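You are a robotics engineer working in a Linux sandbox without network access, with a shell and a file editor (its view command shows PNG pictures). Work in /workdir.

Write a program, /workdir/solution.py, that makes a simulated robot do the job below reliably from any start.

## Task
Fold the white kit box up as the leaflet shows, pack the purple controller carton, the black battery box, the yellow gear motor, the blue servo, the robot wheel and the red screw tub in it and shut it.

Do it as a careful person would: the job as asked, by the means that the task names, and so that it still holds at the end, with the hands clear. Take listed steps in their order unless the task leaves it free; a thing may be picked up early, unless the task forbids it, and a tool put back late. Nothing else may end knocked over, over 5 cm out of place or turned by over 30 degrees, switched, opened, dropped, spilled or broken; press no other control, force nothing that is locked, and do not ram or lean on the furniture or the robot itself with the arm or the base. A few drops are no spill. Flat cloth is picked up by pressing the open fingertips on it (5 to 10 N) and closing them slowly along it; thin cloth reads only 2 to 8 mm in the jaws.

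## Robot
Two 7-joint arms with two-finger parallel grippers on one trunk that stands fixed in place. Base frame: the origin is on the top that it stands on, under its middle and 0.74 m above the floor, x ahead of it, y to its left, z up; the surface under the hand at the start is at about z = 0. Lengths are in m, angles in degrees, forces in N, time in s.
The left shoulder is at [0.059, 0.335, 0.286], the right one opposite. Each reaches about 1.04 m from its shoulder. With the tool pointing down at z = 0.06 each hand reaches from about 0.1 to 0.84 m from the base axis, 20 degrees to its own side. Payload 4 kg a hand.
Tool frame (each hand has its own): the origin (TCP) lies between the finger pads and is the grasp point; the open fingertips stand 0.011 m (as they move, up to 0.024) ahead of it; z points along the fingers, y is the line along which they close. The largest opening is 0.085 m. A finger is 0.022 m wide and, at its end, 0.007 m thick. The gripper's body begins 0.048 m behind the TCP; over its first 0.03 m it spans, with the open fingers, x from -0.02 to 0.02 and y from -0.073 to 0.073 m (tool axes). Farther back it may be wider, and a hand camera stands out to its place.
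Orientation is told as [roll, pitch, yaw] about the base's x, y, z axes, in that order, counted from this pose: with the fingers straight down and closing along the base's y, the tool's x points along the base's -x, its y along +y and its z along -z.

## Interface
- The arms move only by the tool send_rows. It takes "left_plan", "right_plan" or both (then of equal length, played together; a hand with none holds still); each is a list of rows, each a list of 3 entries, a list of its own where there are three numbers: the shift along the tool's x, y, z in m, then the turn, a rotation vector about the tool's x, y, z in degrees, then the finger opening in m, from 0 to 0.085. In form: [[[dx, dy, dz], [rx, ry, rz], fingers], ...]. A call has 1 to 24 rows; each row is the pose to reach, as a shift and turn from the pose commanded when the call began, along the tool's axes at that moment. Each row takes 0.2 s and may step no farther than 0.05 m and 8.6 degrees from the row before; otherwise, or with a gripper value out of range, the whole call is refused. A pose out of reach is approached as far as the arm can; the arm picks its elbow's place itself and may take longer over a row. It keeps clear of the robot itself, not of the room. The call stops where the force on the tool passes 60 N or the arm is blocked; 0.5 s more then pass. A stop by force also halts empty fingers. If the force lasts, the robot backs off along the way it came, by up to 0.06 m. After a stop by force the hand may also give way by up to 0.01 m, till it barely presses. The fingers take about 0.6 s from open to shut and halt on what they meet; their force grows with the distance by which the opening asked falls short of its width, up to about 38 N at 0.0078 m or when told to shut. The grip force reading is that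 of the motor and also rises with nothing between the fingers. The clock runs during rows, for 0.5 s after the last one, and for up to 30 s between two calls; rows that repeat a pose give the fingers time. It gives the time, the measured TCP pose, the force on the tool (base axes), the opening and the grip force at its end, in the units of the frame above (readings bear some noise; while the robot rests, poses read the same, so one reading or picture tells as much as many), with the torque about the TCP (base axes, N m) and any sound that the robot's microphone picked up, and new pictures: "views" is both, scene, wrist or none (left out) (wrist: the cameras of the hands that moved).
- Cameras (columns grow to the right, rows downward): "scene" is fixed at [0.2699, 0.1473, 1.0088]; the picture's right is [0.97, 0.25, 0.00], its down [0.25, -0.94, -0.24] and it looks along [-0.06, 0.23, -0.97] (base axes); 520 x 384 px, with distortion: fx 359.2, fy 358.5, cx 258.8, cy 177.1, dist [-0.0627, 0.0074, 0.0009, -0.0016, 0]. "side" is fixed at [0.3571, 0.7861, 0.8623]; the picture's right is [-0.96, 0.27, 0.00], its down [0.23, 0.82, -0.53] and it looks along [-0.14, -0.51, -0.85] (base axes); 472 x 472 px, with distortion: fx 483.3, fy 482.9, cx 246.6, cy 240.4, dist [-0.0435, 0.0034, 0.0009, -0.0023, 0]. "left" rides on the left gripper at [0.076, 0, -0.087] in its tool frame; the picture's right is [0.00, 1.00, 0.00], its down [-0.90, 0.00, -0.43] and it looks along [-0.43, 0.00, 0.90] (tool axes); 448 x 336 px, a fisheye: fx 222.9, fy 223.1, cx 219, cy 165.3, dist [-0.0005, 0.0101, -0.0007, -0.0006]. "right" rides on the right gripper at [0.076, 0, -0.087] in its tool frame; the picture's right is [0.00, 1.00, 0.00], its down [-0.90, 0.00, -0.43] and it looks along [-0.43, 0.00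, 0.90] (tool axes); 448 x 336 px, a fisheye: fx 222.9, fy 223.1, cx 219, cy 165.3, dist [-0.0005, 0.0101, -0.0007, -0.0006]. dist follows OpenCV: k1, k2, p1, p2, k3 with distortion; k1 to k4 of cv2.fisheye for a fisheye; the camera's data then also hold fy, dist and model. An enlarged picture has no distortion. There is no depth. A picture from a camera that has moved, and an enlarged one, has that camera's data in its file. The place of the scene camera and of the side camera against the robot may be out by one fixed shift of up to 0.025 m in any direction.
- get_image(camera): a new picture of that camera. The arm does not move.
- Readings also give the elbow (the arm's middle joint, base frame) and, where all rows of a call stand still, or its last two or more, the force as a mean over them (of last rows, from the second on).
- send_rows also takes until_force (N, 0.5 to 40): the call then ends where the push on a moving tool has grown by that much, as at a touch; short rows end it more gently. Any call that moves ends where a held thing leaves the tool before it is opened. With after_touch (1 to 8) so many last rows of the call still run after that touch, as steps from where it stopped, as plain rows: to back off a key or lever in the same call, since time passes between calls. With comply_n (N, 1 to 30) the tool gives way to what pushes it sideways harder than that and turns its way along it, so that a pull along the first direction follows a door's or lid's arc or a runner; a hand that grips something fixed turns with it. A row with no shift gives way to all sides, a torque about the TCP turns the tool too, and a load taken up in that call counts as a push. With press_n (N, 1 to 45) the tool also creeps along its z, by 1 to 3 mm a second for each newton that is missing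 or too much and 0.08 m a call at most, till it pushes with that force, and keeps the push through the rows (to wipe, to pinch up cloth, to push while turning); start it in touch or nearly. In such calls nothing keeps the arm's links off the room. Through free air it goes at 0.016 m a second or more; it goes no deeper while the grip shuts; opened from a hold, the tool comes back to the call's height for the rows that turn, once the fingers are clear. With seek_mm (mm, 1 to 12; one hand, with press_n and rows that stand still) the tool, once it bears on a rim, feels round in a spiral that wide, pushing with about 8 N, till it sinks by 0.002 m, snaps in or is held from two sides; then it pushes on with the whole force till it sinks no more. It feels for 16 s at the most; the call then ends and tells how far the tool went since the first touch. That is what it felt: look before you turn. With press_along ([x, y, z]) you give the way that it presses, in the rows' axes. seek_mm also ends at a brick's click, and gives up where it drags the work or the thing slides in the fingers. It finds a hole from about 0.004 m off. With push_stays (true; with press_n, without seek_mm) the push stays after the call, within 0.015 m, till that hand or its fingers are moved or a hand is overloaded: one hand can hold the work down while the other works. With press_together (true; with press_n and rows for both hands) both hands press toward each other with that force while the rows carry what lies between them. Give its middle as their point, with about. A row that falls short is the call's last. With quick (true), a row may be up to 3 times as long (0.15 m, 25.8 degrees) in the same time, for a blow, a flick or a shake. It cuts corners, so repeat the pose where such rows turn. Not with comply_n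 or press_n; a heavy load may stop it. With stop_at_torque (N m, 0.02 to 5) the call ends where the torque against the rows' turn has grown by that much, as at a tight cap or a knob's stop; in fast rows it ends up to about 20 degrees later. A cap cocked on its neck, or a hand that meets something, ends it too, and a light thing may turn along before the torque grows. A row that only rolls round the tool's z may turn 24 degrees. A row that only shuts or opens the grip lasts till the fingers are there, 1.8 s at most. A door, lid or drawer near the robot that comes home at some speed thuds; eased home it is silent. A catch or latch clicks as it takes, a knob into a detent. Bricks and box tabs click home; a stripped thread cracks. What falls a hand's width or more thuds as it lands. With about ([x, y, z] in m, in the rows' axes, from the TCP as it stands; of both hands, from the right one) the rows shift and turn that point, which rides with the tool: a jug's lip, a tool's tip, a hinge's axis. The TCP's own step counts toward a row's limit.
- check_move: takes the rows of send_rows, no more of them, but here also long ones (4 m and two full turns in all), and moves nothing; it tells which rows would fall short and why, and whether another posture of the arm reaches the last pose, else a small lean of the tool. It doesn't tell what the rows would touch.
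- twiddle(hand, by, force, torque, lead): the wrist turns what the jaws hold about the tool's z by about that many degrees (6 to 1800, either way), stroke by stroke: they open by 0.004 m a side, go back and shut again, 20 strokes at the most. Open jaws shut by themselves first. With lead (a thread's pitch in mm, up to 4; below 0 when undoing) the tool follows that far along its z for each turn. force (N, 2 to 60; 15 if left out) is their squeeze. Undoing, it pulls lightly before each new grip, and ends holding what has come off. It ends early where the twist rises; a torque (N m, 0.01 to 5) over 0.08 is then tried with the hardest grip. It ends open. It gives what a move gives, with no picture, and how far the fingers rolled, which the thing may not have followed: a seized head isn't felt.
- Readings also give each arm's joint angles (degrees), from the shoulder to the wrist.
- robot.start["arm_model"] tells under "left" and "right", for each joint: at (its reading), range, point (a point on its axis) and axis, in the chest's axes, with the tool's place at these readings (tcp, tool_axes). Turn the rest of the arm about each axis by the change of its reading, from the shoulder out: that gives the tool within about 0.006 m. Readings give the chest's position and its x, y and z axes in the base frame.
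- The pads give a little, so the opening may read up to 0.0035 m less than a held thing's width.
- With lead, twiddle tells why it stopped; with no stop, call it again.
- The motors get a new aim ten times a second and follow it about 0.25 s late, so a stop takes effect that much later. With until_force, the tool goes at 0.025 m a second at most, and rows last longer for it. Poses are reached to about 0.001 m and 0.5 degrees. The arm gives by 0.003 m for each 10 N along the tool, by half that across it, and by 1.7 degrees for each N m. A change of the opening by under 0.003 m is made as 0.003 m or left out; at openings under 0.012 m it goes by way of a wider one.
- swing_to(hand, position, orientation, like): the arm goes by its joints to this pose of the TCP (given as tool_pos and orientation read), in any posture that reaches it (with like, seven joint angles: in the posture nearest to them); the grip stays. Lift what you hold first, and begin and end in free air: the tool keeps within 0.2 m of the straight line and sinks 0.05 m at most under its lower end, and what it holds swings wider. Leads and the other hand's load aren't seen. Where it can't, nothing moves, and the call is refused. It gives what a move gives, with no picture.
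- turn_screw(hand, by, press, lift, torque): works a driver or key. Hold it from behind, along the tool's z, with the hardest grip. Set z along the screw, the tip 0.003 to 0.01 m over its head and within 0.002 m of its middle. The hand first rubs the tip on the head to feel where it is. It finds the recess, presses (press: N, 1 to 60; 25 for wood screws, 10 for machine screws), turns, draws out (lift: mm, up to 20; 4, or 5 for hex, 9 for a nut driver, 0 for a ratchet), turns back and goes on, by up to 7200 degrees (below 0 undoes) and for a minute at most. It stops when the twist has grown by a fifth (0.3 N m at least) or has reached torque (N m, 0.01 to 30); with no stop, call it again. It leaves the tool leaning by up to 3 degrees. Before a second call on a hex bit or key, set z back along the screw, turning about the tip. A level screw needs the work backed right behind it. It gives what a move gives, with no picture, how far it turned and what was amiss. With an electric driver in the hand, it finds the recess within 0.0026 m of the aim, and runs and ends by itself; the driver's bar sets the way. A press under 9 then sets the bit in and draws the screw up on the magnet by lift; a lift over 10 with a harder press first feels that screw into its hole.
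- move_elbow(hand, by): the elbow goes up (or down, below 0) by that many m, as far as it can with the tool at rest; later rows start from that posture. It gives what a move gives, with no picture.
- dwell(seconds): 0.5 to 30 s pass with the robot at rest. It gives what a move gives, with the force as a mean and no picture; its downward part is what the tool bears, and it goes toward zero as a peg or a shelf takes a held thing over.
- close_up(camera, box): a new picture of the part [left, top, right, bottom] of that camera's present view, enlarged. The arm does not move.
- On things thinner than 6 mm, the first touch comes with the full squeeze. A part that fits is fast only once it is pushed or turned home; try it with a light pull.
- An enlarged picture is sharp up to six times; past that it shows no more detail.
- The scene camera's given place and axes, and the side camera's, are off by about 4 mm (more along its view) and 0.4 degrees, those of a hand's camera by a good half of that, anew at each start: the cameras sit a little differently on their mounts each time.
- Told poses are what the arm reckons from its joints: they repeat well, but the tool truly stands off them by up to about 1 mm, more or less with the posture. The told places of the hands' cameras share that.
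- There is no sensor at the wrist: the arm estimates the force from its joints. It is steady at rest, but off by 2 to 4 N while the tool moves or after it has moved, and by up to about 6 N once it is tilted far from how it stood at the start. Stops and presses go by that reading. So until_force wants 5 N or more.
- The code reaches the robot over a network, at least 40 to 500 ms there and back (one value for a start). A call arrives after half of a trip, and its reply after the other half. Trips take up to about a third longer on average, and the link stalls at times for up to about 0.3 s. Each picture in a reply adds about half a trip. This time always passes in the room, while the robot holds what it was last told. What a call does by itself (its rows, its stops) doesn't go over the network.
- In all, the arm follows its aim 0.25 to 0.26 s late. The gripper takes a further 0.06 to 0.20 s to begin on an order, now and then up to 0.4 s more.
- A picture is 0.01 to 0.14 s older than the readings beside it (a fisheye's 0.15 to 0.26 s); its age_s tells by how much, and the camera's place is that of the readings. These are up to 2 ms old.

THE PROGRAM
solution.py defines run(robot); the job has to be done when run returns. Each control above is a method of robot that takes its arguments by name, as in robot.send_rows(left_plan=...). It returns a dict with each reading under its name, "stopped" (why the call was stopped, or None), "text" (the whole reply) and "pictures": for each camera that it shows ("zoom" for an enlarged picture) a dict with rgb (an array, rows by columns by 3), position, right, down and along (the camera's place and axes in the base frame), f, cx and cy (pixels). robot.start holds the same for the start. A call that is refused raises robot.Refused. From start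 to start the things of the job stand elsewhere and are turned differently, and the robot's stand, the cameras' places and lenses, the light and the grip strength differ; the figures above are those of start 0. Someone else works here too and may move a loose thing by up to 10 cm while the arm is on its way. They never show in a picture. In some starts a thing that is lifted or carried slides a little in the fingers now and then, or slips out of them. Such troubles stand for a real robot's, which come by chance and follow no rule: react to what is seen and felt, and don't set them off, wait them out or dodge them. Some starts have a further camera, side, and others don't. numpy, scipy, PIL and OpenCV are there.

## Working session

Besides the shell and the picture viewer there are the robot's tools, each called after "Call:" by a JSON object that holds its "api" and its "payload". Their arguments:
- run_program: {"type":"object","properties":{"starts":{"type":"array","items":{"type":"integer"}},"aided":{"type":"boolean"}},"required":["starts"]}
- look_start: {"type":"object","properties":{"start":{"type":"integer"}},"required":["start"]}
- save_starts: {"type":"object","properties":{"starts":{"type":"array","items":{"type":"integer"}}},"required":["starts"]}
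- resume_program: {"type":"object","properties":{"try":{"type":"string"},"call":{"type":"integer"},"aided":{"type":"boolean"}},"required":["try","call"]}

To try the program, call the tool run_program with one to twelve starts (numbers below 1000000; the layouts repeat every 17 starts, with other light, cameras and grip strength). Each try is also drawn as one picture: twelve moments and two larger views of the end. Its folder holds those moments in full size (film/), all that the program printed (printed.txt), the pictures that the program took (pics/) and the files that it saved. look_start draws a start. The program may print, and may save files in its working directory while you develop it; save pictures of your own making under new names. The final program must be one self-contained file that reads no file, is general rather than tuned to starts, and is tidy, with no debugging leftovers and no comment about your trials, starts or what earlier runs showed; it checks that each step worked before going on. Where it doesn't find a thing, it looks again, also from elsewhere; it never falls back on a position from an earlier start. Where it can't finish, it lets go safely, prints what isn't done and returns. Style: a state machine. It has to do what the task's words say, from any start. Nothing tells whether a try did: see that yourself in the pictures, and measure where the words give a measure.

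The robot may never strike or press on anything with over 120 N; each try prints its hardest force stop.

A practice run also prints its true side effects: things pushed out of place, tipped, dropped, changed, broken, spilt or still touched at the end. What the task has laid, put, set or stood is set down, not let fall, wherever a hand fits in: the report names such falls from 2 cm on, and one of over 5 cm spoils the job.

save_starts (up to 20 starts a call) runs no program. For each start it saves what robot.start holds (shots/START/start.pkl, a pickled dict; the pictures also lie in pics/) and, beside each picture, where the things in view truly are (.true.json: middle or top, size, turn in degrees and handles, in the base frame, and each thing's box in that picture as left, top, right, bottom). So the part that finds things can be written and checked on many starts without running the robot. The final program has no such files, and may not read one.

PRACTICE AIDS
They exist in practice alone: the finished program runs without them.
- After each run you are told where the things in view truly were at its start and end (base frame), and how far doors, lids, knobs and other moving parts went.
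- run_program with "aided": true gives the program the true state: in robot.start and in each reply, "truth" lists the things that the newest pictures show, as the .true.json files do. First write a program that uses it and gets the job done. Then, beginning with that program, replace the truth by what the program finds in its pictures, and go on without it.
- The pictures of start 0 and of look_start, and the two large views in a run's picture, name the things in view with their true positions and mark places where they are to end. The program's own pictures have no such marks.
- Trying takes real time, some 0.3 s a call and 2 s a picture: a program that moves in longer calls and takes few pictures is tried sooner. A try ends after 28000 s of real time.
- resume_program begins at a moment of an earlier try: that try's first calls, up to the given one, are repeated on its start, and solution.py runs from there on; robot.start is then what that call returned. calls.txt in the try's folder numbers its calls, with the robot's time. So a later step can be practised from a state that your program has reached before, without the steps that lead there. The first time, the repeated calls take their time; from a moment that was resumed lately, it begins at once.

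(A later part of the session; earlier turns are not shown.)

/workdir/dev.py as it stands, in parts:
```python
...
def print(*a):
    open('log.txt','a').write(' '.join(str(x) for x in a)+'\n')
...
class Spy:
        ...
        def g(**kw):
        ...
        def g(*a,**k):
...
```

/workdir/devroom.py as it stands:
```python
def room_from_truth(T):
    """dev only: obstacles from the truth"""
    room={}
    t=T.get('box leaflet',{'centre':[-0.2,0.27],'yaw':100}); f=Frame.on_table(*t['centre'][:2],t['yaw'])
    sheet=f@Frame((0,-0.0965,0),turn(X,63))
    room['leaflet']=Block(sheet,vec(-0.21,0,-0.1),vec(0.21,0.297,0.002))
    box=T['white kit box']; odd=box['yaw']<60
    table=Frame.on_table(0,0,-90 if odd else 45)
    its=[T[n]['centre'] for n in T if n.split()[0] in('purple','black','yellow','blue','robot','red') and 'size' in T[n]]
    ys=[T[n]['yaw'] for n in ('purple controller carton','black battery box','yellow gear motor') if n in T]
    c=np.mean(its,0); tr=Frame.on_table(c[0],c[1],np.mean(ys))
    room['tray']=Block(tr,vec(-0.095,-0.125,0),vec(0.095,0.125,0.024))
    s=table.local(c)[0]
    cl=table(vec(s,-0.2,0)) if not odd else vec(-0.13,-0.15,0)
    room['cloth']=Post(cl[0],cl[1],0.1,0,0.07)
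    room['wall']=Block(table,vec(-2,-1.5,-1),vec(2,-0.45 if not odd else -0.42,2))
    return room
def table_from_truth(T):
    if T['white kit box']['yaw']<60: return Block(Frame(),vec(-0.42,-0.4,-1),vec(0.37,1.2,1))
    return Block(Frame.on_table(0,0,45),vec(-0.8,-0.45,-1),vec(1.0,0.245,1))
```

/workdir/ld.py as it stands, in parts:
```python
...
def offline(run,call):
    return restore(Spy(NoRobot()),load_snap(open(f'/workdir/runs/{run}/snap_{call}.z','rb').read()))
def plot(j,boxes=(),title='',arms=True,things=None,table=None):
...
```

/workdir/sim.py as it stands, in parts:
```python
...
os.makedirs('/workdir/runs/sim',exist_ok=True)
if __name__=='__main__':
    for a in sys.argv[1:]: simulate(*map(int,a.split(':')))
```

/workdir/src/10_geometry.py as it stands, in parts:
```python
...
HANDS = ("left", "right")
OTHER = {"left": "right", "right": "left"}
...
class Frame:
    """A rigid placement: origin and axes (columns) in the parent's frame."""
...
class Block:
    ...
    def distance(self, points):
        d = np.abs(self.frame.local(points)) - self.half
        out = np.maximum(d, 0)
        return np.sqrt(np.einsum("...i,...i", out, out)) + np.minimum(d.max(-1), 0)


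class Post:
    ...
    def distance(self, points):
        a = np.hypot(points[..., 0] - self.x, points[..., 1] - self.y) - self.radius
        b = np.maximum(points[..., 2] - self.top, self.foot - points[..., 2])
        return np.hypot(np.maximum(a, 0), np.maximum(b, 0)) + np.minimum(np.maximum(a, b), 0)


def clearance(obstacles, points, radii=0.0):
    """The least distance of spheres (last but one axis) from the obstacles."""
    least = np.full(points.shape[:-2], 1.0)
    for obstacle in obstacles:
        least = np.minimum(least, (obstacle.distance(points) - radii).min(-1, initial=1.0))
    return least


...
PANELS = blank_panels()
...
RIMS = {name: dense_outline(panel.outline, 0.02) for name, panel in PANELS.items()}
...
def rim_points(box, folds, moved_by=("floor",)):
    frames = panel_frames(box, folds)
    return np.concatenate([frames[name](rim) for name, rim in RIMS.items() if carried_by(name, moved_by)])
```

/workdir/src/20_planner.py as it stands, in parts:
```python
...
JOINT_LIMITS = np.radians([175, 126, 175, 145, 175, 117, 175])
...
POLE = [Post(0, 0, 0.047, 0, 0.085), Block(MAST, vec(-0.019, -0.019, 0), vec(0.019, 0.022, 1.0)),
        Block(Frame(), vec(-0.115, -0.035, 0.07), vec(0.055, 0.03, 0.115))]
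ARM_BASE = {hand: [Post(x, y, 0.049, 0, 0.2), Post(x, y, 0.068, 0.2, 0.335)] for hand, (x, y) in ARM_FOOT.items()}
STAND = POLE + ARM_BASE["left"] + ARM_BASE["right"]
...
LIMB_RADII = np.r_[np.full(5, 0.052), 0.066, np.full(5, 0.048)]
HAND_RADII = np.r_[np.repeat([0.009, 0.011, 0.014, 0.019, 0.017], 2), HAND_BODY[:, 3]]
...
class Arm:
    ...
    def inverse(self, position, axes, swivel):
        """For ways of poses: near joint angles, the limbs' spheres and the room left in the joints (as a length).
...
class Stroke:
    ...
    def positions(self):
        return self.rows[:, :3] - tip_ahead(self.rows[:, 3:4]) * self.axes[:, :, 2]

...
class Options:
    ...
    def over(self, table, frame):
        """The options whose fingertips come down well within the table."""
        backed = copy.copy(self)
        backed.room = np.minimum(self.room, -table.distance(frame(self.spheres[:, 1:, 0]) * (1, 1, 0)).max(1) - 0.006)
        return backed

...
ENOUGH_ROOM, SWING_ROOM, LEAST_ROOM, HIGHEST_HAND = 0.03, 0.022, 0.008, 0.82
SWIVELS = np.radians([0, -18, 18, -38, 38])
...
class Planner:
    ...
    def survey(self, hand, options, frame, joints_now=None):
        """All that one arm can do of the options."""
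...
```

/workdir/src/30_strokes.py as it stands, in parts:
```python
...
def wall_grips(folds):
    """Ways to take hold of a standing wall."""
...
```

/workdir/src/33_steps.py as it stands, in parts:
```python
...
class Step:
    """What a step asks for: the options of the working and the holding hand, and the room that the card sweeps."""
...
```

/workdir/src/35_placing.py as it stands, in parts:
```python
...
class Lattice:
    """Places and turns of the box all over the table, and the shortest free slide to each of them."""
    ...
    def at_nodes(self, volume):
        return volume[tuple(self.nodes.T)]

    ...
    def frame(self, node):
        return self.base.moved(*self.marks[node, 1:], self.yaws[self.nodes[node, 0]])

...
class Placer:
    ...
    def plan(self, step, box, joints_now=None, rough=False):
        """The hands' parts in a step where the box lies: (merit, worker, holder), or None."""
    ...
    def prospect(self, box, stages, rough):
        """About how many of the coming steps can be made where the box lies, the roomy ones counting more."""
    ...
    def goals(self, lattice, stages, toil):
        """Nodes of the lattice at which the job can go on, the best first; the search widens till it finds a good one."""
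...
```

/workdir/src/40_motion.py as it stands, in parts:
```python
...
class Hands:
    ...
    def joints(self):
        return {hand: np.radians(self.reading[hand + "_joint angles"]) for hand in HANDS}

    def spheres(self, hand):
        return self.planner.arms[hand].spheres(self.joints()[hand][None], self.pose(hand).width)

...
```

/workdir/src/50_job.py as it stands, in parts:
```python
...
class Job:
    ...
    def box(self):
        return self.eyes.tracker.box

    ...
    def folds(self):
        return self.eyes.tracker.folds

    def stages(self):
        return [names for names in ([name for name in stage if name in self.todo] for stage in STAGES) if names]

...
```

```bash
cd /workdir && cat dev.py ld.py RR.sh mk.sh; cat runs/060_start60/log.txt | cut -c1-250 | head -30; ls runs/060_start60 runs/060_start51 | head -60
```

```text
# ======== dev only
import time as _time, traceback as _tb, pickle as _pk, io as _io, zlib as _zl, base64 as _b64
def print(*a):
    open('log.txt','a').write(' '.join(str(x) for x in a)+'\n')
log=print
np.set_printoptions(precision=4,suppress=True,linewidth=200); cv2.setNumThreads(1)
ALIAS={'left lid wing':'left wing','right lid wing':'right wing','lid flap':'tuck flap'}
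ab=lambda k:''.join(w[0] for w in k.split())+k[-1]*(k=='lid')
SNAP=None
class _P(_pk.Pickler):
    def persistent_id(s,o): return o.__name__ if isinstance(o,type) and globals().get(o.__name__) is o else None
class _U(_pk.Unpickler):
    def persistent_load(s,n): return globals()[n]
def snap_of(j):
    e=j.eyes; rd={k:v for k,v in j.hands.reading.items() if k not in('pictures','text','truth')}
    d=dict(n=j.robot.n,failures=dict(j.placer.failures),reading=rd,aim=j.hands.aim,things=j.planner.things,T=j.robot.T,
           eyes={k:v for k,v in vars(e).items() if k not in('robot','hands') and not callable(v) or isinstance(v,Frame)},
           job={k:v for k,v in vars(j).items() if k not in('robot','planner','hands','eyes','placer','plan') and not callable(v)})
    b=_io.BytesIO(); _P(b).dump(d); return _zl.compress(b.getvalue())
def load_snap(raw): return _U(_io.BytesIO(_zl.decompress(raw))).load()
def restore(spy,d):
    spy.start={**d['reading'],**spy.start,'pictures':dict.fromkeys(d['eyes']['fixed'])}; spy.n=d['n']; spy.T={**d['T'],**spy.T}
    j=Job(spy); vars(j.eyes).update(d['eyes']); vars(j).update(d['job']); j.hands.aim=d['aim']; j.planner.things=d['things']
    j.placer.table,j.placer.tray=j.eyes.table,j.eyes.tray; j.placer.failures.update(d.get('failures',{}))
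    if not hasattr(j.eyes.tracker,'fast'):
        j.eyes.tracker.fast=set()
        if 'inner wall' not in j.todo: j.eyes.tracker.fasten(LOCKED)
    return j
class Spy:
    def __init__(s,r): s.r=r; s.start=dict(r.start); s.Refused=r.Refused; s.T={}; s.fresh={}; s.n=0; s.np=0; s.take(r.start)
    def take(s,rep):
        got={ALIAS.get(t['name'].replace('white kit box ',''),t['name'].replace('white kit box ','')):t for t in rep.get('truth') or []}; s.T.update(got); s.fresh.update(got)
    def __getattr__(s,k):
        f=getattr(s.r,k)
        def g(**kw):
            try: rep=f(**kw)
            except s.Refused as e: log('   refused',k,str(e)[:150],kw if k=='swing_to' else ''); raise
            s.n+=1
            if k in('send_rows','swing_to'):
                with open('moves.pkl','ab') as fh: _pk.dump((s.n,k,kw,{q:v for q,v in rep.items() if q not in('pictures','truth','text')}),fh)
            if k=='get_image': s.np+=1; s.take(rep)
            else: s.fresh={}
            if rep.get('stopped'): log('   stopped',k,rep['stopped'][:200])
            for key in rep:
                if 'sound' in key or 'heard' in key: log('   sound',rep[key])
            return rep
        return g
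def box_err(j):
    r=j.robot; t=r.fresh.get('white kit box'); tr=j.eyes.tracker; out='box %d,%d,%d d%.1f'%(*(tr.box.origin[:2]*1000),tr.box.yaw,tr.doubt()*1000)
    if t: out+=' err %.1f,%.1f,%.1f'%(*((tr.box.origin[:2]-t['centre'][:2])@tr.box.axes[:2,:2]*1000),wrap(tr.box.yaw-t['yaw']))+(' TILT %s'%t['tilt'] if t['tilt']>1 else '')
    return out
def fold_err(j,only=None):
    f=j.eyes.tracker.folds; T=j.robot.fresh
    return ' '.join('%s=%d/%s'%(ab(k),round(f[k]),round(T[k]['now']) if k in T else '?') for k in f if (only and k in only) or (k in T and abs(f[k]-T[k]['now'])>6))
def truth(j,*names,cams=('scene',)):
    for c in cams: j.robot.get_image(camera=c)
    T=j.robot.fresh; t=T.get('white kit box'); b=j.box
    return ' '.join('%s=%s'%(ab(k),round(T[k]['now']) if k in T else '?') for k in names)+(' box %.1f,%.1f,%.1f t%s'%(*(b.local(t['centre'])[:2]*1000),wrap(t['yaw']-b.yaw),t['tilt']) if t else '')
def params(c):
    if not c: return ''
    a=c.stroke.axes[0]; return '%s z%s x%s @%s'%(c.hand[0],a[:,2].round(1)[:2],a[:,0].round(1)[:2],(c.stroke.rows[-1 if c.stroke.rows[-1,5] else 2,:2]*1000).round().astype(int))
def instrument(j):
    last=[-1]; before={}
    def wrap_state(n):
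        f=getattr(j,n)
        def g(*a,**k):
            t0=_time.process_time(); step=j.step
            if n=='choose' and last[0]!=j.robot.n: last[0]=j.robot.n; open('snap_%d.z'%j.robot.n,'wb').write(snap_of(j))
            if n not in('choose',): log('%s %s t=%d call=%d'%(n.upper(),j.step,j.hands.reading['time'],j.robot.n),
                'm%d %s | %s'%(j.plan[0]*1000,params(j.plan[1]),params(j.plan[2])) if n=='fold' else '')
            if n=='check': before.clear(); before.update(j.robot.T)
            r=f(*a,**k); dt=_time.process_time()-t0
            if n=='check':
                T=j.robot.T; own=outcomes(step)[-1]; b,c=before.get('white kit box'),T.get('white kit box')
                side=' '.join('%s:%d>%d'%(ab(k),before[k]['now'],T[k]['now']) for k in PANELS if k in T and k in before and k not in own and abs(T[k]['now']-before[k]['now'])>7)
                log('   ->','OK' if step not in j.todo else 'FAILED',fold_err(j,own),'pinch',j.pinched,'moved %d,%d'%(1000*np.hypot(*np.subtract(c['centre'],b['centre'])[:2]),wrap(c['yaw']-b['yaw'])) if b else '',side,
                    'votes',(j.eyes.votes-j.eyes.votes.max()).round().astype(int))
            if dt>8: log('   cpu',n,round(dt))
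            return r
        setattr(j,n,g)
    for n in 'survey choose slide fold lock shut check seek fetch unblock stow put_back count recover give_up'.split(): wrap_state(n)
    fb=j.eyes.follow_box
    def follow_box(views,*a,**k):
        r=fb(views,*a,**k); log('    ',''.join(v.camera[:2] for v in views),r,box_err(j),fold_err(j)); return r
    j.eyes.follow_box=follow_box
    fi=j.eyes.find_item
    def find_item(name,views,*a,**k):
        r=fi(name,views,*a,**k); t=j.robot.fresh.get(name); f=j.eyes.items.get(name)
        if t and 'motor' in name: t={**t,'centre':Frame.on_table(*t['centre'][:2],t['yaw'])(-0.009*X).round(3)}
        log('     item',name.split()[-1],views[0].camera,r,'err %.1f,%.1f,%d'%(*((f.origin[:2]-t['centre'][:2])*1000),wrap(f.yaw-t['yaw'],180)*(not KINDS[name].round)) if r and t else f.origin[:2] if r else t and t['centre'],'TILT %s'%t['tilt'] if t and t['tilt']>3 else ''); return r
    j.eyes.find_item=find_item
    mv=j.placer.move
    def move(*a):
        r=mv(*a); log('     move',r and (r[1].hand,r[1].stroke.note,len(r[0]),r[0][-1].origin[:2].round(3),round(r[0][-1].yaw))); return r
    j.placer.move=move
    RES=[]; up=j.eyes.tracker.__class__.update
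    def update(self,judge):
        r=up(self,judge); t=j.robot.fresh.get('white kit box')
        if t: RES.append((self.box.origin[:2],self.box.yaw,t['centre'],t['yaw'],len(j.todo))); _pk.dump(RES,open('res.pkl','wb'))
        return r
    j.eyes.tracker.__class__.update=update
class Enough(BaseException): pass
def run(robot):
    try:
        snaps=[load_snap(_b64.b64decode(x)) for x in ([SNAP] if isinstance(SNAP,str) else SNAP or [])]
        j=restore(Spy(robot),min(snaps,key=lambda d:np.abs(np.subtract(d['reading']['left_joint angles']+d['reading']['right_joint angles'],robot.start['left_joint angles']+robot.start['right_joint angles'])).sum() if 'left_joint angles' in robot.start else np.abs(np.subtract([d['reading'][h+'_tool_pos'] for h in HANDS],[robot.start['pictures'].get(h,{'position':d['reading'][h+'_tool_pos']})['position'] for h in HANDS])).sum())) if SNAP else Job(Spy(robot))
        instrument(j)
        if SNAP: j.survey=j.choose
        dev_hook(j); j.run()
        log('END t=%d'%j.hands.reading['time'])
    except Enough: log('ENOUGH')
    except Exception: log(_tb.format_exc())
def stop_before(j,*names):
    f=j.choose
    def choose():
        if j.todo and set(j.stages()[0])&set(names): raise Enough
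        return f()
    j.choose=choose
def dev_hook(j): pass
def trace(j,names,skips={},cams=None):
    f=j.hands.follow
    def follow(ways,**k):
        (h,way),*more=ways.items()
        if more or len(way)<6 or not j.unchecked: return f(ways,**k)
        skip=skips.get(j.unchecked,0)
        if skip: f({h:way[:skip]},**k)
        for i,p in list(enumerate(way))[skip:]:
            f({h:[p]},**k); q=j.hands.pose(h); tip=j.box.local(q.position+tip_ahead(q.width)*q.axes[:,2])
            log('  %2d tip %s w%.1f F%s'%(i,(tip*1000).round().astype(int),q.width*1000,(j.hands.push(h)@j.box.axes).round().astype(int)),truth(j,*names,cams=cams or (h,)))
        return True
    j.hands.follow=follow
import glob,sys,time
for f in sorted(glob.glob('/workdir/src/[12345]*.py'))+['/workdir/devroom.py']: exec(compile(open(f).read(),f,'exec'))
_print=print; exec(open('/workdir/dev.py').read()); print=log=_print
import lib,pickle
class NoRobot:
    start={}; Refused=KeyError
def offline(run,call):
    return restore(Spy(NoRobot()),load_snap(open(f'/workdir/runs/{run}/snap_{call}.z','rb').read()))
def plot(j,boxes=(),title='',arms=True,things=None,table=None):
    g=MAP_GRID+Z*0.003; im=np.full(g.shape,255,np.uint8); im[(table or j.eyes.table).distance(g)<0]=(170,210,170)
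    for n,o in list((things or j.planner.things).items())+[('s',s) for s in STAND]: im[o.distance(g)<0]={'heaps':(0,0,255),'tray':(90,90,90),'s':(0,0,0)}.get(n,(200,150,100))
    px=lambda p:np.int32((np.asarray(p)[...,:2]-MAP_TICKS[0])/MAP_STEP+.5)
    for k,(b,f) in enumerate(boxes or [(j.box,j.folds)]):
        fr=panel_frames(b,f)
        for n,p in PANELS.items(): cv2.polylines(im,[px(fr[n](p.outline))],True,[(120,0,120),(0,120,200),(0,140,0),(200,0,0)][k%4],1)
    if arms:
        for h in HANDS:
            s=j.hands.spheres(h)[0]; pts=px(np.array([j.planner.arms[h].shoulder,s[len(HAND_RADII)+5],s[16],s[0]])); cv2.polylines(im,[pts],False,(0,0,160),2)
    im=im[::-1][70:430,90:450].copy(); cv2.putText(im,title,(3,14),0,0.5,(0,0,0),1); return im
#!/bin/bash
# ./RR.sh "55_34:222 55_42:206" [eN.py] : build solution.py that resumes from whichever of these snapshots fits
cd /workdir; L=$1; shift
cat src/[1-5]*.py dev.py "$@" > solution.py; echo "SNAP=[" >> solution.py
for a in $L; do r=${a%%:*}; c=${a##*:}; d=runs/$(printf %03d $((10#${r%%_*})))_start${r##*_}; echo "'$(base64 -w0 $d/snap_$c.z)'," >> solution.py; echo $d $c; done
echo "]" >> solution.py
python3 -c "import ast;ast.parse(open('solution.py').read())"
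#!/bin/bash
cd /workdir; cat src/[1-5]*.py dev.py "$@" > solution.py; python3 -c "import ast;ast.parse(open('solution.py').read())"
NO SIDE
SURVEY None t=0 call=0 
     lerisc seen box 204,225,143 d0.7 err 0.3,-0.7,-0.3 
   cpu survey 13
SLIDE left side t=51 call=25 
     move None
SLIDE left side t=51 call=25 
     move None
SLIDE left side t=51 call=25 
     move None
SLIDE left side t=51 call=25 
     move None
SLIDE left side t=51 call=25 
     move None
SLIDE left side t=51 call=25 
     move None
SLIDE left side t=51 call=25 
     move None
SLIDE left side t=51 call=25 
     move None
GIVE_UP left side t=51 call=25 
Not done: left side, right side, left front ear, right front ear, left back ear, right back ear, front wall, inner wall, left wing, right wing, tuck flap, back wall, purple controller carton, black battery box, yellow gear motor, blue servo, robot wh
END t=51
runs/060_start51:
calls.txt
film
film.png
log.txt
moves.pkl
pics
printed.txt
res.pkl
snap_109.z
snap_118.z
snap_134.z
snap_143.z
snap_164.z
snap_175.z
snap_184.z
snap_200.z
snap_211.z
snap_226.z
snap_237.z
snap_248.z
snap_26.z
snap_271.z
snap_287.z
snap_302.z
snap_314.z
snap_330.z
snap_341.z
snap_357.z
snap_362.z
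snap_380.z
snap_397.z
snap_40.z
snap_414.z
snap_431.z
snap_448.z
snap_460.z
snap_472.z
snap_60.z
snap_70.z
snap_85.z
solution.py

runs/060_start60:
calls.txt
film
film.png
log.txt
moves.pkl
pics
printed.txt
res.pkl
snap_25.z
solution.py
```

```bash
cd /workdir && cat > q11.py <<'E'
from ld import *
a=offline('060_start60',25); b=offline('060_start51',472)
print(a.planner.things.keys(), a.box.origin,a.box.yaw,a.eyes.table.frame.origin,a.eyes.table.half,a.eyes.table.frame.yaw)
print(b.box.origin,b.box.yaw,b.eyes.table.frame.origin,b.eyes.table.half,b.eyes.table.frame.yaw, {k:round(v) for k,v in b.folds.items()})
im=np.hstack([plot(a,title='60'),plot(b,title='51')]); cv2.imwrite('v/a.png',cv2.resize(im,None,fx=2,fy=2,interpolation=cv2.INTER_NEAREST))
for j in (a,b):
    grips=wall_grips(j.folds)
    lat=Lattice(j.box,j.planner.room,j.placer.table,rim_points(Frame(),j.folds),grips is not None)
    print('nodes',len(lat.nodes),'room home',lat.at_nodes(lat.room)[np.abs(lat.marks).sum(1).argmin()])
    st=j.stages(); toil=lat.way*2
    t=time.time(); g=j.placer.goals(lat,st,toil); print('goals',len(g),time.time()-t)
    for n in g[:5]: f=lat.frame(n); print(f.origin,f.yaw,lat.way[n],j.placer.prospect(f,st,True))
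    for name in st[0]: print(name,j.placer.plan(Step(name,j.folds),j.box,j.hands.joints()) and 1)
E
python3 q11.py
```

```text
dict_keys(['leaflet', "leaflet's foot", 'tray', 'heaps', 'back of the room', 'end of the room']) [0.2042 0.2257 0.    ] 143.67472953990674 [0.1577 0.0457 0.    ] [0.762  0.3509 1.    ] 44.5
[0.3051 0.2759 0.    ] 134.5505068569982 [0.1612 0.0487 0.    ] [0.7601 0.3483 1.    ] 45.00000000000001 {'front wall': 88, 'wall top': 90, 'inner wall': 90, 'back wall': 28, 'lid': -4, 'tuck flap': 63, 'left side': 92, 'left front ear': 90, 'left back ear': 91, 'left wing': 94, 'right side': 87, 'right front ear': 90, 'right back ear': 92, 'right wing': 90}
nodes 20 room home -0.006
goals 0 0.005301952362060547
left side None
right side None
nodes 430 room home 0.024865627144983624
goals 0 4.014771938323975
lid None
```

View /workdir/v/a.png

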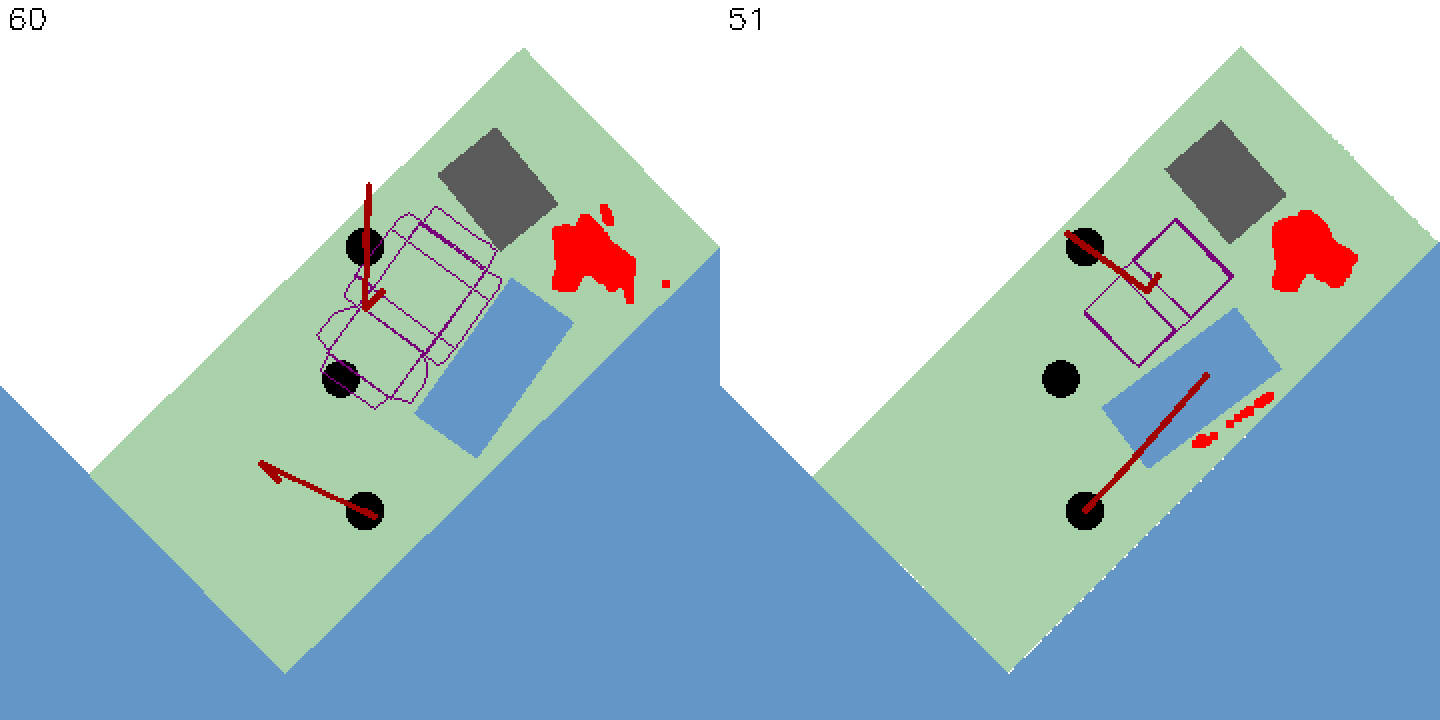

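```bash
cd /workdir && cat src/39_room.py
```

```text
# ---------------------------------------------------------------- the room

LEAFLET_SLOPE = Frame((0, -0.0965, 0), turn(X, 63))
LEAFLET = Shape([("card", LEAFLET_SLOPE(slab(-0.21, 0.21, y, y + 0.0495))) for y in np.arange(6) * 0.0495]
                + [("card", slab(-0.21, 0.21, -0.0965, 0.0965, 0.002))])
TRAY = Shape([("grey", slab(-0.095, 0.095, -0.125, 0.125, 0.008))])
SERVO_OUTLINE = np.c_[[-16, 16, 20, 16, -8, -16, -20], [-17, -17, 4, 10, 14.5, 11, 4], np.zeros(7)] / 1000
MOTOR_BODY = [("yellow", slab(-0.0155, end, -0.011, 0.011, z)) for end, z in ((0.003, 0.003), (0.009, 0.013), (0.0155, 0.022))]
LETTERS = np.stack(np.meshgrid(np.linspace(-0.021, 0.021, 24), np.linspace(-0.008, 0.008, 10), [0.02]), -1)[:, :, 0]
LOOKS = {
    "purple controller carton": [Shape(prism("purple", slab(-0.027, 0.027, -0.017, 0.017), 0.018))],
    "black battery box": [Shape(prism(paint, slab(-0.026, 0.026, -0.014, 0.014), 0.017), LETTERS) for paint in BLACKS],
    "yellow gear motor": [Shape(MOTOR_BODY + [("charcoal", slab(0.03, 0.036, -0.008, 0.008, 0.02))])],
    "blue servo": [Shape(prism("blue", SERVO_OUTLINE, 0.016) + [("card", slab(-0.013, 0.013, -0.014, 0.001, 0.019))])],
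    "robot wheel": [Shape([("orange", disc(0.015, 0.021))])],
    "red screw tub": [Shape([("red", disc(0.0185, z)) for z in (0.018, 0.022)])],
}
MAP_STEP = 0.005
MAP_TICKS = np.arange(-1.3, 1.3, MAP_STEP)
MAP_GRID = np.stack(np.meshgrid(MAP_TICKS, MAP_TICKS, [0.0]), -1)[:, :, 0]


def table_map(views):
    """The cells of the map where some view shows the bare table."""
    bare = np.zeros(MAP_GRID.shape[:2], bool)
    for view in views:
        offsets = MAP_GRID - view.frame.origin
        steep = np.linalg.norm(offsets, axis=-1) < 3.6 * view.frame.origin[2]
        bare |= (view.sample(view.green, view.pixels(MAP_GRID)) > 0.5) & steep & (offsets @ view.frame.axes[:, 2] > 0)
    return ndimage.binary_opening(bare, np.ones((2, 2)))


def table_block(bare):
    """The table as the narrowest rectangle round its bare cells and the robot's feet."""
    regions = ndimage.label(ndimage.binary_dilation(ndimage.binary_opening(bare, np.ones((5, 5))), iterations=45))[0]
    cells = MAP_GRID[bare & (regions == np.bincount(regions[bare & (regions > 0)]).argmax())][::3]
    frames = [Frame.on_table(0, 0, yaw) for yaw in np.arange(0, 180, 0.5)]
    frame = min(frames, key=lambda f: np.ptp(np.percentile(cells @ f.axes[:, 1], (0.3, 99.7))))
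    feet = frame.local([(x, y, 0) for x, y in ARM_FOOT.values()])
    low, high = np.percentile(frame.local(cells), (0.2, 99.8), 0)
    return Block(frame, np.minimum(low, feet.min(0) - 0.1 * X) - Z, np.maximum(high, feet.max(0) + 0.1 * X) + Z)


class Heaps:
    """An obstacle: whatever lies on some cells of the map, taken to be of one height."""

    def __init__(self, cells, top):
        self.top = top
        self.field = ((ndimage.distance_transform_edt(~cells) - ndimage.distance_transform_edt(cells)) * MAP_STEP
                      if cells.any() else np.ones(cells.shape))

    def distance(self, points):
        cells = np.clip((points[..., :2] - MAP_TICKS[0]) / MAP_STEP + 0.5, 0, len(MAP_TICKS) - 1).astype(int)
        a, b = self.field[cells[..., 1], cells[..., 0]], points[..., 2] - self.top
        return np.hypot(np.maximum(a, 0), np.maximum(b, 0)) + np.minimum(np.maximum(a, b), 0)


def map_cells(outlines):
    cells = np.zeros(MAP_GRID.shape[:2], np.uint8)
    for outline in outlines:
        cv2.fillPoly(cells, [np.int32((outline[:, :2] - MAP_TICKS[0]) / MAP_STEP + 0.5)], 1)
    return cells > 0


def walls_round(table, leaflet, tray):
    """The table stands in a corner: one wall is behind the leaflet, the other at the end away from the tray."""
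    back = np.sign(table.frame.axes[:, 1] @ leaflet.axes[:, 1])
    far = -np.sign(table.frame.local(tray.origin)[0] - table.frame.local(leaflet.origin)[0])
    return {"back of the room": Block(table.frame, vec(-3, back * table.half[1], -3), vec(3, back * 3, 3)),
            "end of the room": Block(table.frame, vec(far * table.half[0], -3, -3), vec(far * 3, 3, 3))}


class Eyes:
    """Takes pictures and keeps what they show: the table, what stands on it, and the box."""

    def __init__(self, robot, hands):
        self.robot, self.hands, self.tracker, self.gains = robot, hands, Tracker(), {}
        self.fixed = [camera for camera in robot.start["pictures"] if camera not in HANDS]
        self.table = self.tray = self.leaflet = self.votes = None
        self.items = {}

    def view(self, camera, picture):
        gains = table_gains(picture["rgb"])
        gains = self.gains.get(camera, np.full(3, 1 / 210)) if gains is None else gains
        self.gains[camera] = (gains + self.gains.get(camera, gains)) / 2
        arms = [np.c_[self.hands.spheres(hand)[0], ARM_RADII] for hand in HANDS]
        view = View(camera, picture, self.gains[camera], np.concatenate([POLE_SPHERES, BASE_SPHERES, *arms]))
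        self.tracker.aim(view)
        return view

    def look(self, *cameras):
        return [self.view(camera, self.robot.get_image(camera=camera)["pictures"][camera]) for camera in cameras]

    def judge(self, views, *things):
        """A judge that is unsure of what lies past the table or on these things (shape, frame)."""
        outlines = [outline for shape, frame in things for outline in shape.placed(frame)]
        return Judge(views, lambda view: view.off(self.table) | (bool(outlines) and view.mask(outlines) > 0))

    def box_judge(self, views):
        return self.judge(views, (TRAY, self.tray), (LEAFLET, self.leaflet))

    def hiding_panels(self, view, place):
        """The panels of the box whose planes part a place from the camera."""
        frames, ends = panel_frames(self.tracker.box, self.tracker.folds), np.array([view.frame.origin, place + 0.01 * Z])
        return [(Shape([("card", rim)]), frames[name]) for name, rim in RIMS.items()
                if frames[name].local(ends)[:, 2].prod() < 0]

    def find_item(self, name, views, near, reach):
        """Look for a thing to pack in one view after the other, note where it is and tell whether it was seen."""
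        for view in views:
            judge, rated = self.judge([view], *self.hiding_panels(view, near)), []
            for shape in LOOKS[name]:
                frames = [judge.fit(shape, place) for place in judge.patches(shape)
                          if np.linalg.norm(place.origin - near) < reach]
                rated += [(judge.coverage(shape, frame), frame) for frame in frames]
            coverage, frame = max(rated, key=lambda pair: pair[0], default=(0, None))
            if coverage > (0.5 if np.linalg.norm(near - view.frame.origin) < 0.35 else 0.6):
                self.items[name] = frame
                return True
        return False

    def find_all(self, views):
        """Find the table, the tray with its things, the leaflet and the blank."""
        self.table, blank = table_block(table_map(views)), box_shape({})
        middle, across, judge = self.table.frame.origin, self.table.frame.axes[:, 1], self.judge(views)
        vivid = [place.origin for shape, *_ in LOOKS.values() if shape.paint in HUES for place in judge.patches(shape)]
        self.tray, pairs = judge.find(TRAY, *((np.median(vivid, 0), 0.15) if vivid else (middle, 0.8))), []

        def candidates(shape, *others):
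            """A leaflet stands with its face to the table's middle."""
            frames = self.judge(views, (TRAY, self.tray), *others).candidates(shape, middle, 0.75, 6)
            return sorted(frames, key=lambda f: shape is LEAFLET and (f.origin - middle) @ across * (f.axes[:, 1] @ across) < 0)

        for first, second in ((blank, LEAFLET), (LEAFLET, blank)):
            for frame in candidates(first)[:2 if first is blank else 1]:
                other = candidates(second, (first, frame))[0]
                both = Shape([("card", outline) for outline in first.placed(frame) + second.placed(other)])
                pairs.append((judge.score(both, Frame()), *((frame, other) if first is blank else (other, frame))))
        _, box, self.leaflet = max(pairs, key=lambda pair: pair[0])
        self.tracker = Tracker()
        self.tracker.put_box(self.box_judge(views).climb(blank, box, 0.004), 0.01)
        self.tracker.update(self.box_judge(views))
        for view in views:
            self.tracker.aim(view)

    def obstacles(self, views):
        """All that the arms and the card must keep off, from views in which the blank lies flat."""
        blank, bare = (box_shape({}), self.tracker.box), table_map(views)
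        self.table = table_block(bare)
        self.leaflet = self.judge(views, (TRAY, self.tray), blank).climb(LEAFLET, self.leaflet, 0.008)
        self.tray = self.judge(views, (LEAFLET, self.leaflet), blank).climb(TRAY, self.tray, 0.004)
        things = [blank, (TRAY, self.tray), (LEAFLET, self.leaflet)]
        shown = np.any([view.sample(1 - (view.robot | unsure).astype(np.float32), view.pixels(MAP_GRID)) > 0.9
                        for view, unsure in zip(views, self.judge(views, *things).unsure)], 0)
        known = map_cells([outline for shape, frame in things for outline in shape.placed(frame)])
        known |= clearance(STAND, MAP_GRID[:, :, None]) < 0.01
        other = ~bare & ~ndimage.binary_dilation(known) & (self.table.distance(MAP_GRID) < -0.015)
        heaps = ndimage.binary_opening(other & shown, np.ones((4, 4))) | ndimage.binary_opening(other, np.ones((14, 14)))
        return {"leaflet": Block(self.leaflet @ LEAFLET_SLOPE, vec(-0.21, 0, -0.1), vec(0.21, 0.297, 0.002)),
                "leaflet's foot": Block(self.leaflet, vec(-0.21, -0.0965, 0), vec(0.21, 0.0965, 0.004)),
                "tray": Block(self.tray, vec(-0.095, -0.125, 0), vec(0.095, 0.125, 0.024)),
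                "heaps": Heaps(heaps, 0.08), **walls_round(self.table, self.leaflet, self.tray)}

    def expect(self, outcomes, head_start=1.0):
        """Take the last of a step's outcomes to be so, till the votes of the pictures overtake it."""
        self.votes = np.r_[np.zeros(len(outcomes) - 1), head_start]
        self.tracker.put_folds(outcomes[-1], 7)

    def follow_box(self, views, outcomes=None, reach=0.16):
        """Update the box from new views and, after a step, weigh its outcomes: gives "seen", "unseen" or "lost"."""
        tracker, judge = self.tracker, self.box_judge(views)
        tracker.loosen(0.0003, 0.4)
        shapes = [box_shape({**tracker.folds, **outcome}) for outcome in outcomes or [{}]]
        votes = self.votes if outcomes else np.zeros(1)

        def tried(frame):
            for step in (0.006, 0.002):
                shape = shapes[np.argmax(votes + [judge.score(shape, frame) for shape in shapes])]
                frame = judge.climb(shape, frame, step)
            score, size = judge.tally(shape, frame)
            return score, size, frame, shape

        score, size, frame, shape = tried(tracker.box)
        if size > 600 and score < 0.9 * size:
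            frames = judge.candidates(shape, frame.origin, reach, 8)
            others = map(tried, [frame for frame in frames if abs(wrap(frame.yaw - tracker.box.yaw)) < 100][:2])
            score, size, frame, shape = max([(score + 0.02 * size, size, frame, shape), *others], key=lambda t: t[0])
        if size < 600 or score < 0.85 * size:
            return "unseen" if size < 600 else "lost"
        moved = np.linalg.norm(frame(FLOOR_CORNERS) - tracker.box(FLOOR_CORNERS), axis=1).max()
        if moved > 0.004 and score - judge.score(shape, tracker.box) > 0.015 * size:
            tracker.put_box(frame, 0.004)
        if outcomes:
            self.votes = votes + [judge.score(shape, frame) for shape in shapes]
            if votes.argmax() != self.votes.argmax():
                tracker.put_folds(outcomes[self.votes.argmax()], 7)
        return "seen" if tracker.update(judge) > 25 else "unseen"
```

```bash
cd /workdir && cat > q11.py <<'E'
from ld import *
a=offline('060_start60',25)
rim=a.box(rim_points(Frame(),a.folds))
for n,o in a.planner.things.items(): d=o.distance(rim); print(n,d.min().round(4),rim[d.argmin()])
print('floor',clearance(STAND,a.box(RIMS['floor']+0.01*Z)))
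print(a.eyes.tray.origin,a.eyes.tray.yaw,a.planner.things['tray'].half)
o=a.planner.things["leaflet's foot"]; print(o.frame.origin,o.frame.yaw,o.half)
for k,t in a.robot.T.items():
    if 'centre' in t and k not in PANELS: print(k,t['centre'],t.get('size'),t.get('yaw'))
E
python3 q11.py; ls runs/060_start60/pics | head -40
```

```text
leaflet 0.0079 [0.3714 0.1928 0.001 ]
leaflet's foot 0.0097 [0.3714 0.1928 0.001 ]
tray 0.0053 [0.391  0.3177 0.0004]
heaps 0.13 [0.3977 0.2478 0.0008]
back of the room 0.2658 [ 0.1727 -0.0589  0.0042]
end of the room 0.5975 [-0.0481  0.0203  0.0061]
floor 0.027961174323524463
[0.3924 0.4745 0.    ] 39.20217367675741 [0.095 0.125 0.012]
[0.3835 0.027  0.002 ] -125.50417069473254 [0.21   0.0965 0.002 ]
white kit box [0.204, 0.225, 0.001] [0.202, 0.149, 0.002] 144.0
purple controller carton [0.475, 0.446, 0.013] [0.054, 0.034, 0.018] -140.0
black battery box [0.407, 0.39, 0.013] [0.052, 0.028, 0.017] -143.0
yellow gear motor [0.427, 0.504, 0.014] [0.052, 0.022, 0.02] -139.0
blue servo [0.36, 0.447, 0.012] [0.042, 0.034, 0.016] -142.0
robot wheel [0.379, 0.563, 0.013] [0.042, 0.042, 0.018] -138.0
red screw tub [0.31, 0.507, 0.014] [0.037, 0.036, 0.019] -141.0
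box leaflet [0.382, 0.031, 0.133] [0.42, 0.193, 0.265] -125.0
goods tray [0.393, 0.477, 0.005] [0.19, 0.25, 0.009] -141.0
yellow polishing cloth [0.624, 0.309, 0.018] None None
000_left.json
000_left.png
000_right.json
000_right.png
000_scene.json
000_scene.png
000_side.json
000_side.png
001_scene.json
001_scene.png
002_left.json
002_left.png
003_right.json
003_right.png
007_left.json
007_left.png
008_scene.json
008_scene.png
011_right.json
011_right.png
012_scene.json
012_scene.png
018_left.json
018_left.png
019_scene.json
019_scene.png
023_right.json
023_right.png
024_scene.json
024_scene.png
029_right.json
029_right.png
030_scene.json
030_scene.png
```

```bash
cd /workdir && cat > q11.py <<'E'
from ld import *
j=offline('060_start51',472)
P=j.placer; pl=j.planner
grips=wall_grips(j.folds)
lat=Lattice(j.box,pl.room,P.table,rim_points(Frame(),j.folds),True)
step=P.ahead['lid']
print('yaws',np.unique(lat.yaws[lat.nodes[:,0]]+lat.base.yaw).round())
print('xy range',lat.marks[:,1:].min(0),lat.marks[:,1:].max(0))
import collections
c=collections.Counter()
for n in range(0,len(lat.nodes),3):
    box=lat.frame(n); sweep=box(step.sweep)
    room=min(clearance(pl.room, sweep), clearance(STAND, sweep[sweep[:, 2] > 0.006]))
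    w=[len(pl.survey(h,step.work,box)) for h in HANDS]; ho=[len(pl.survey(h,step.hold.over(P.table,box),box)) for h in HANDS]
    p=P.plan(step,box); r=P.plan(step,box,rough=True)
    c[(room>0.005,tuple(np.sign(w)),tuple(np.sign(ho)),bool(p),bool(r))]+=1
    if p: print(box.origin,box.yaw,p[0],r and r[0])
for k,v in c.items(): print(k,v)
print(len(step.work.strokes),len(step.hold.strokes))
for n,o in pl.things.items():
    if hasattr(o,'frame'): print(n,o.frame.origin,o.frame.yaw,o.half)
E
python3 q11.py; grep -n "FOLD back\|SLIDE\|move" runs/060_start51/log.txt | tail -24 | head -10| cut -c1-200; cat S.sh; cat o1.txt | cut -c1-200 | head -30
```

```text
yaws [105. 110. 115. 120. 125. 130. 135. 140. 145. 150. 155. 160. 165. 170. 175. 180. 185. 190. 195. 200.]
xy range [-0.1  -0.05] [0.0375 0.125 ]
(np.True_, (np.int64(0), np.int64(0)), (np.int64(1), np.int64(1)), False, False) 5
(np.False_, (np.int64(0), np.int64(0)), (np.int64(1), np.int64(1)), False, False) 8
(np.True_, (np.int64(0), np.int64(0)), (np.int64(1), np.int64(0)), False, False) 77
(np.False_, (np.int64(0), np.int64(0)), (np.int64(1), np.int64(0)), False, False) 24
(np.True_, (np.int64(1), np.int64(0)), (np.int64(1), np.int64(0)), False, False) 30
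14 28
leaflet [ 0.3359 -0.0348  0.1101] -143.19922661135598 [0.21   0.1485 0.051 ]
leaflet's foot [ 0.3272 -0.0231  0.002 ] -143.19922661135598 [0.21   0.0965 0.002 ]
tray [0.4118 0.4915 0.012 ] 40.84437608387807 [0.095 0.125 0.012]
back of the room [ 1.345 -1.135  0.   ] 45.00000000000001 [3.     1.3259 3.    ]
end of the room [-1.1682 -1.2807  0.    ] 45.00000000000001 [1.1199 3.     3.    ]
108:   -> OK lw=94/93 pinch 0.0 moved 2,1  votes [-2947 -3679 -3346 -2133 -1347     0]
109:SLIDE right wing t=711 call=302 
110:     move ('right', {'wall': 'front wall'}, 9, array([0.293, 0.263]), 137)
118:   -> OK rw=93/93 pinch 0.0 moved 0,0  votes [-5952 -5982 -4237 -1561  -985     0]
119:SLIDE back wall t=775 call=330 
120:     move ('right', {'wall': 'left side'}, 2, array([0.303, 0.273]), 137)
124:FOLD back wall t=804 call=341 m3 l z[ 0. -0.] x[-1.  0.] @[-35 270] | r z[ 0.6 -0. ] x[-0. -1.] @[-60 -72]
129:   -> OK bw=26/? pinch 0.0601 moved 0,0  votes [-3621 -3115 -8996     0]
177:SLIDE lid t=1046 call=472 
178:     move None
#!/bin/bash
# S.sh layouts... : sim in the background on both cores -> o1.txt
cd /workdir; : > o1.txt; printf '%s\n' "$@" | xargs -P2 -I{} sh -c 'timeout 900 python3 sim.py {} 2>&1 | tail -4 >> o1.txt'; sort -n o1.txt
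13 0 OK t=880 cpu=85 [15,15,112 1s] ls:r15 [9,8,127 2s] rs:r10 lfe:l11 [17,13,123 11s] lbe:r19 rfe:r13 rbe:r11 fw:l11 [16,12,63 10s] iw:r5 lw:l15 [18,17,94 3s] rw:l11 [25,17,89 5s] tf:r14 [24,18,93 4s
5 0 OK t=942 cpu=110 [13,14,125 1s] ls:l5 [9,9,125 1s] rs:r4 [14,15,131 8s] lfe:l21 rbe:r8 [15,12,121 3s] rfe:l8 [15,15,132 1s] [13,17,132 1s] lbe:r0 [12,14,132 9s] fw:r8 [13,13,73 7s] iw:r7 lw:l10 [1
12 0 OK t=866 cpu=122 [12,15,123 1s] ls:r7 [10,9,123 0s] [none] rs:r0 [11,14,109 5s] rbe:l14 [11,15,120 5s] lfe:l17 [12,12,110 3s] rfe:r8 [13,15,130 1s] [12,16,135 1s] lbe:r5 [9,16,80 10s] fw:r15 [11,
```

```bash
cd /workdir && cat > q12.py <<'E'
from ld import *
def why(pl,hand,options,frame):
    index=np.flatnonzero(options.room>LEAST_ROOM); hands=frame(options.spheres[index])
    r1=clearance(pl.room+STAND,hands,HAND_RADII).min(1)
    count=len(SWIVELS); index,hands,r1=(np.repeat(a,count,0) for a in (index,hands,r1)); sw=np.tile(SWIVELS,len(index)//count)
    joints,limbs,slack=pl.arms[hand].inverse(frame(options.positions[index]),frame.axes@options.axes[index],sw[:,None])
    jumps=0.1*(1.1-np.abs(np.diff(joints,axis=1)).max((1,2)))
    r3=clearance(pl.room+POLE+ARM_BASE[OTHER[hand]],limbs,LIMB_RADII).min(1)
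    R=np.c_[r1,slack.min(1),jumps,r3]; i=R.min(1).argmax()
    jr=((JOINT_LIMITS-np.abs(joints[i]))*(0.1,0.1,0.1,0.2,0.1,0.15,0.09)).min(0)
    return (R[i]*1000).round().astype(int), 'j%d'%(jr.argmin()+1), int(jr.min()*1000)
if __name__=='__main__':
  j=offline('060_start51',472)
  P=j.placer; pl=j.planner
  lat=Lattice(j.box,pl.room,P.table,rim_points(Frame(),j.folds),True)
  step=P.ahead['lid']; out=[]
  for n in range(0,len(lat.nodes),2):
    box=lat.frame(n)
    a=[why(pl,'right',step.work,box),why(pl,'left',step.hold,box)]; b=[why(pl,'left',step.work,box),why(pl,'right',step.hold,box)]
    out.append((min(x[0].min() for x in a),'Rrear',box.origin[:2].round(3),round(box.yaw),a)); out.append((min(x[0].min() for x in b),'Lrear',box.origin[:2].round(3),round(box.yaw),b))
  for k in ('Rrear','Lrear'):
    for o in sorted([o for o in out if o[1]==k],key=lambda o:-o[0])[:6]: print(*o)
E
python3 q12.py; grep -h "FOLD lid\|FOLD back" -A1 runs/0[45]*_start{17,34}/log.txt | cut -c1-200 | head
```

```text
2 Rrear [0.279 0.232] 110 [(array([ 3,  2, 64,  5]), 'j7', 2), (array([ 81,  66,  75, 243]), 'j7', 66)]
-1 Rrear [0.34  0.258] 120 [(array([ 8, 85, 53, -1]), 'j6', 85), (array([ 47,  55,  75, 247]), 'j7', 55)]
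-2 Rrear [0.27  0.223] 110 [(array([ 2,  5, 64, -2]), 'j7', 5), (array([ 70,  68,  79, 174]), 'j6', 68)]
-2 Rrear [0.323 0.258] 110 [(array([18, -2, 55,  3]), 'j7', -2), (array([ 52,  49,  75, 239]), 'j7', 48)]
-4 Rrear [0.34  0.258] 115 [(array([-4, 78, 57, 18]), 'j6', 77), (array([ 46,  47,  73, 241]), 'j7', 51)]
-5 Rrear [0.279 0.249] 115 [(array([ 0, -5, 60, -4]), 'j7', -5), (array([ 77,  68,  79, 217]), 'j6', 67)]
-12 Lrear [0.27  0.223] 105 [(array([-12, -12,   5,  -2]), 'j4', -12), (array([38, 28, 71, 33]), 'j7', 37)]
-15 Lrear [0.243 0.214] 105 [(array([-15,  -8,  33,   7]), 'j4', -8), (array([30, 38, 73, 33]), 'j7', 38)]
-19 Lrear [0.296 0.249] 110 [(array([-19, -16,  14, -12]), 'j4', -15), (array([12, 15, 69, 13]), 'j6', 53)]
-24 Lrear [0.314 0.249] 115 [(array([-12,  -1,  58,  15]), 'j7', 0), (array([ 31, -24,  53,  -2]), 'j7', -5)]
-24 Lrear [0.279 0.249] 120 [(array([-24,   4,  61,  21]), 'j7', 4), (array([ 49, -21,  58,   3]), 'j7', 6)]
-25 Lrear [0.323 0.258] 110 [(array([-25, -18,   4, -11]), 'j4', -18), (array([ 20, -11,  63,   2]), 'j7', -1)]
```

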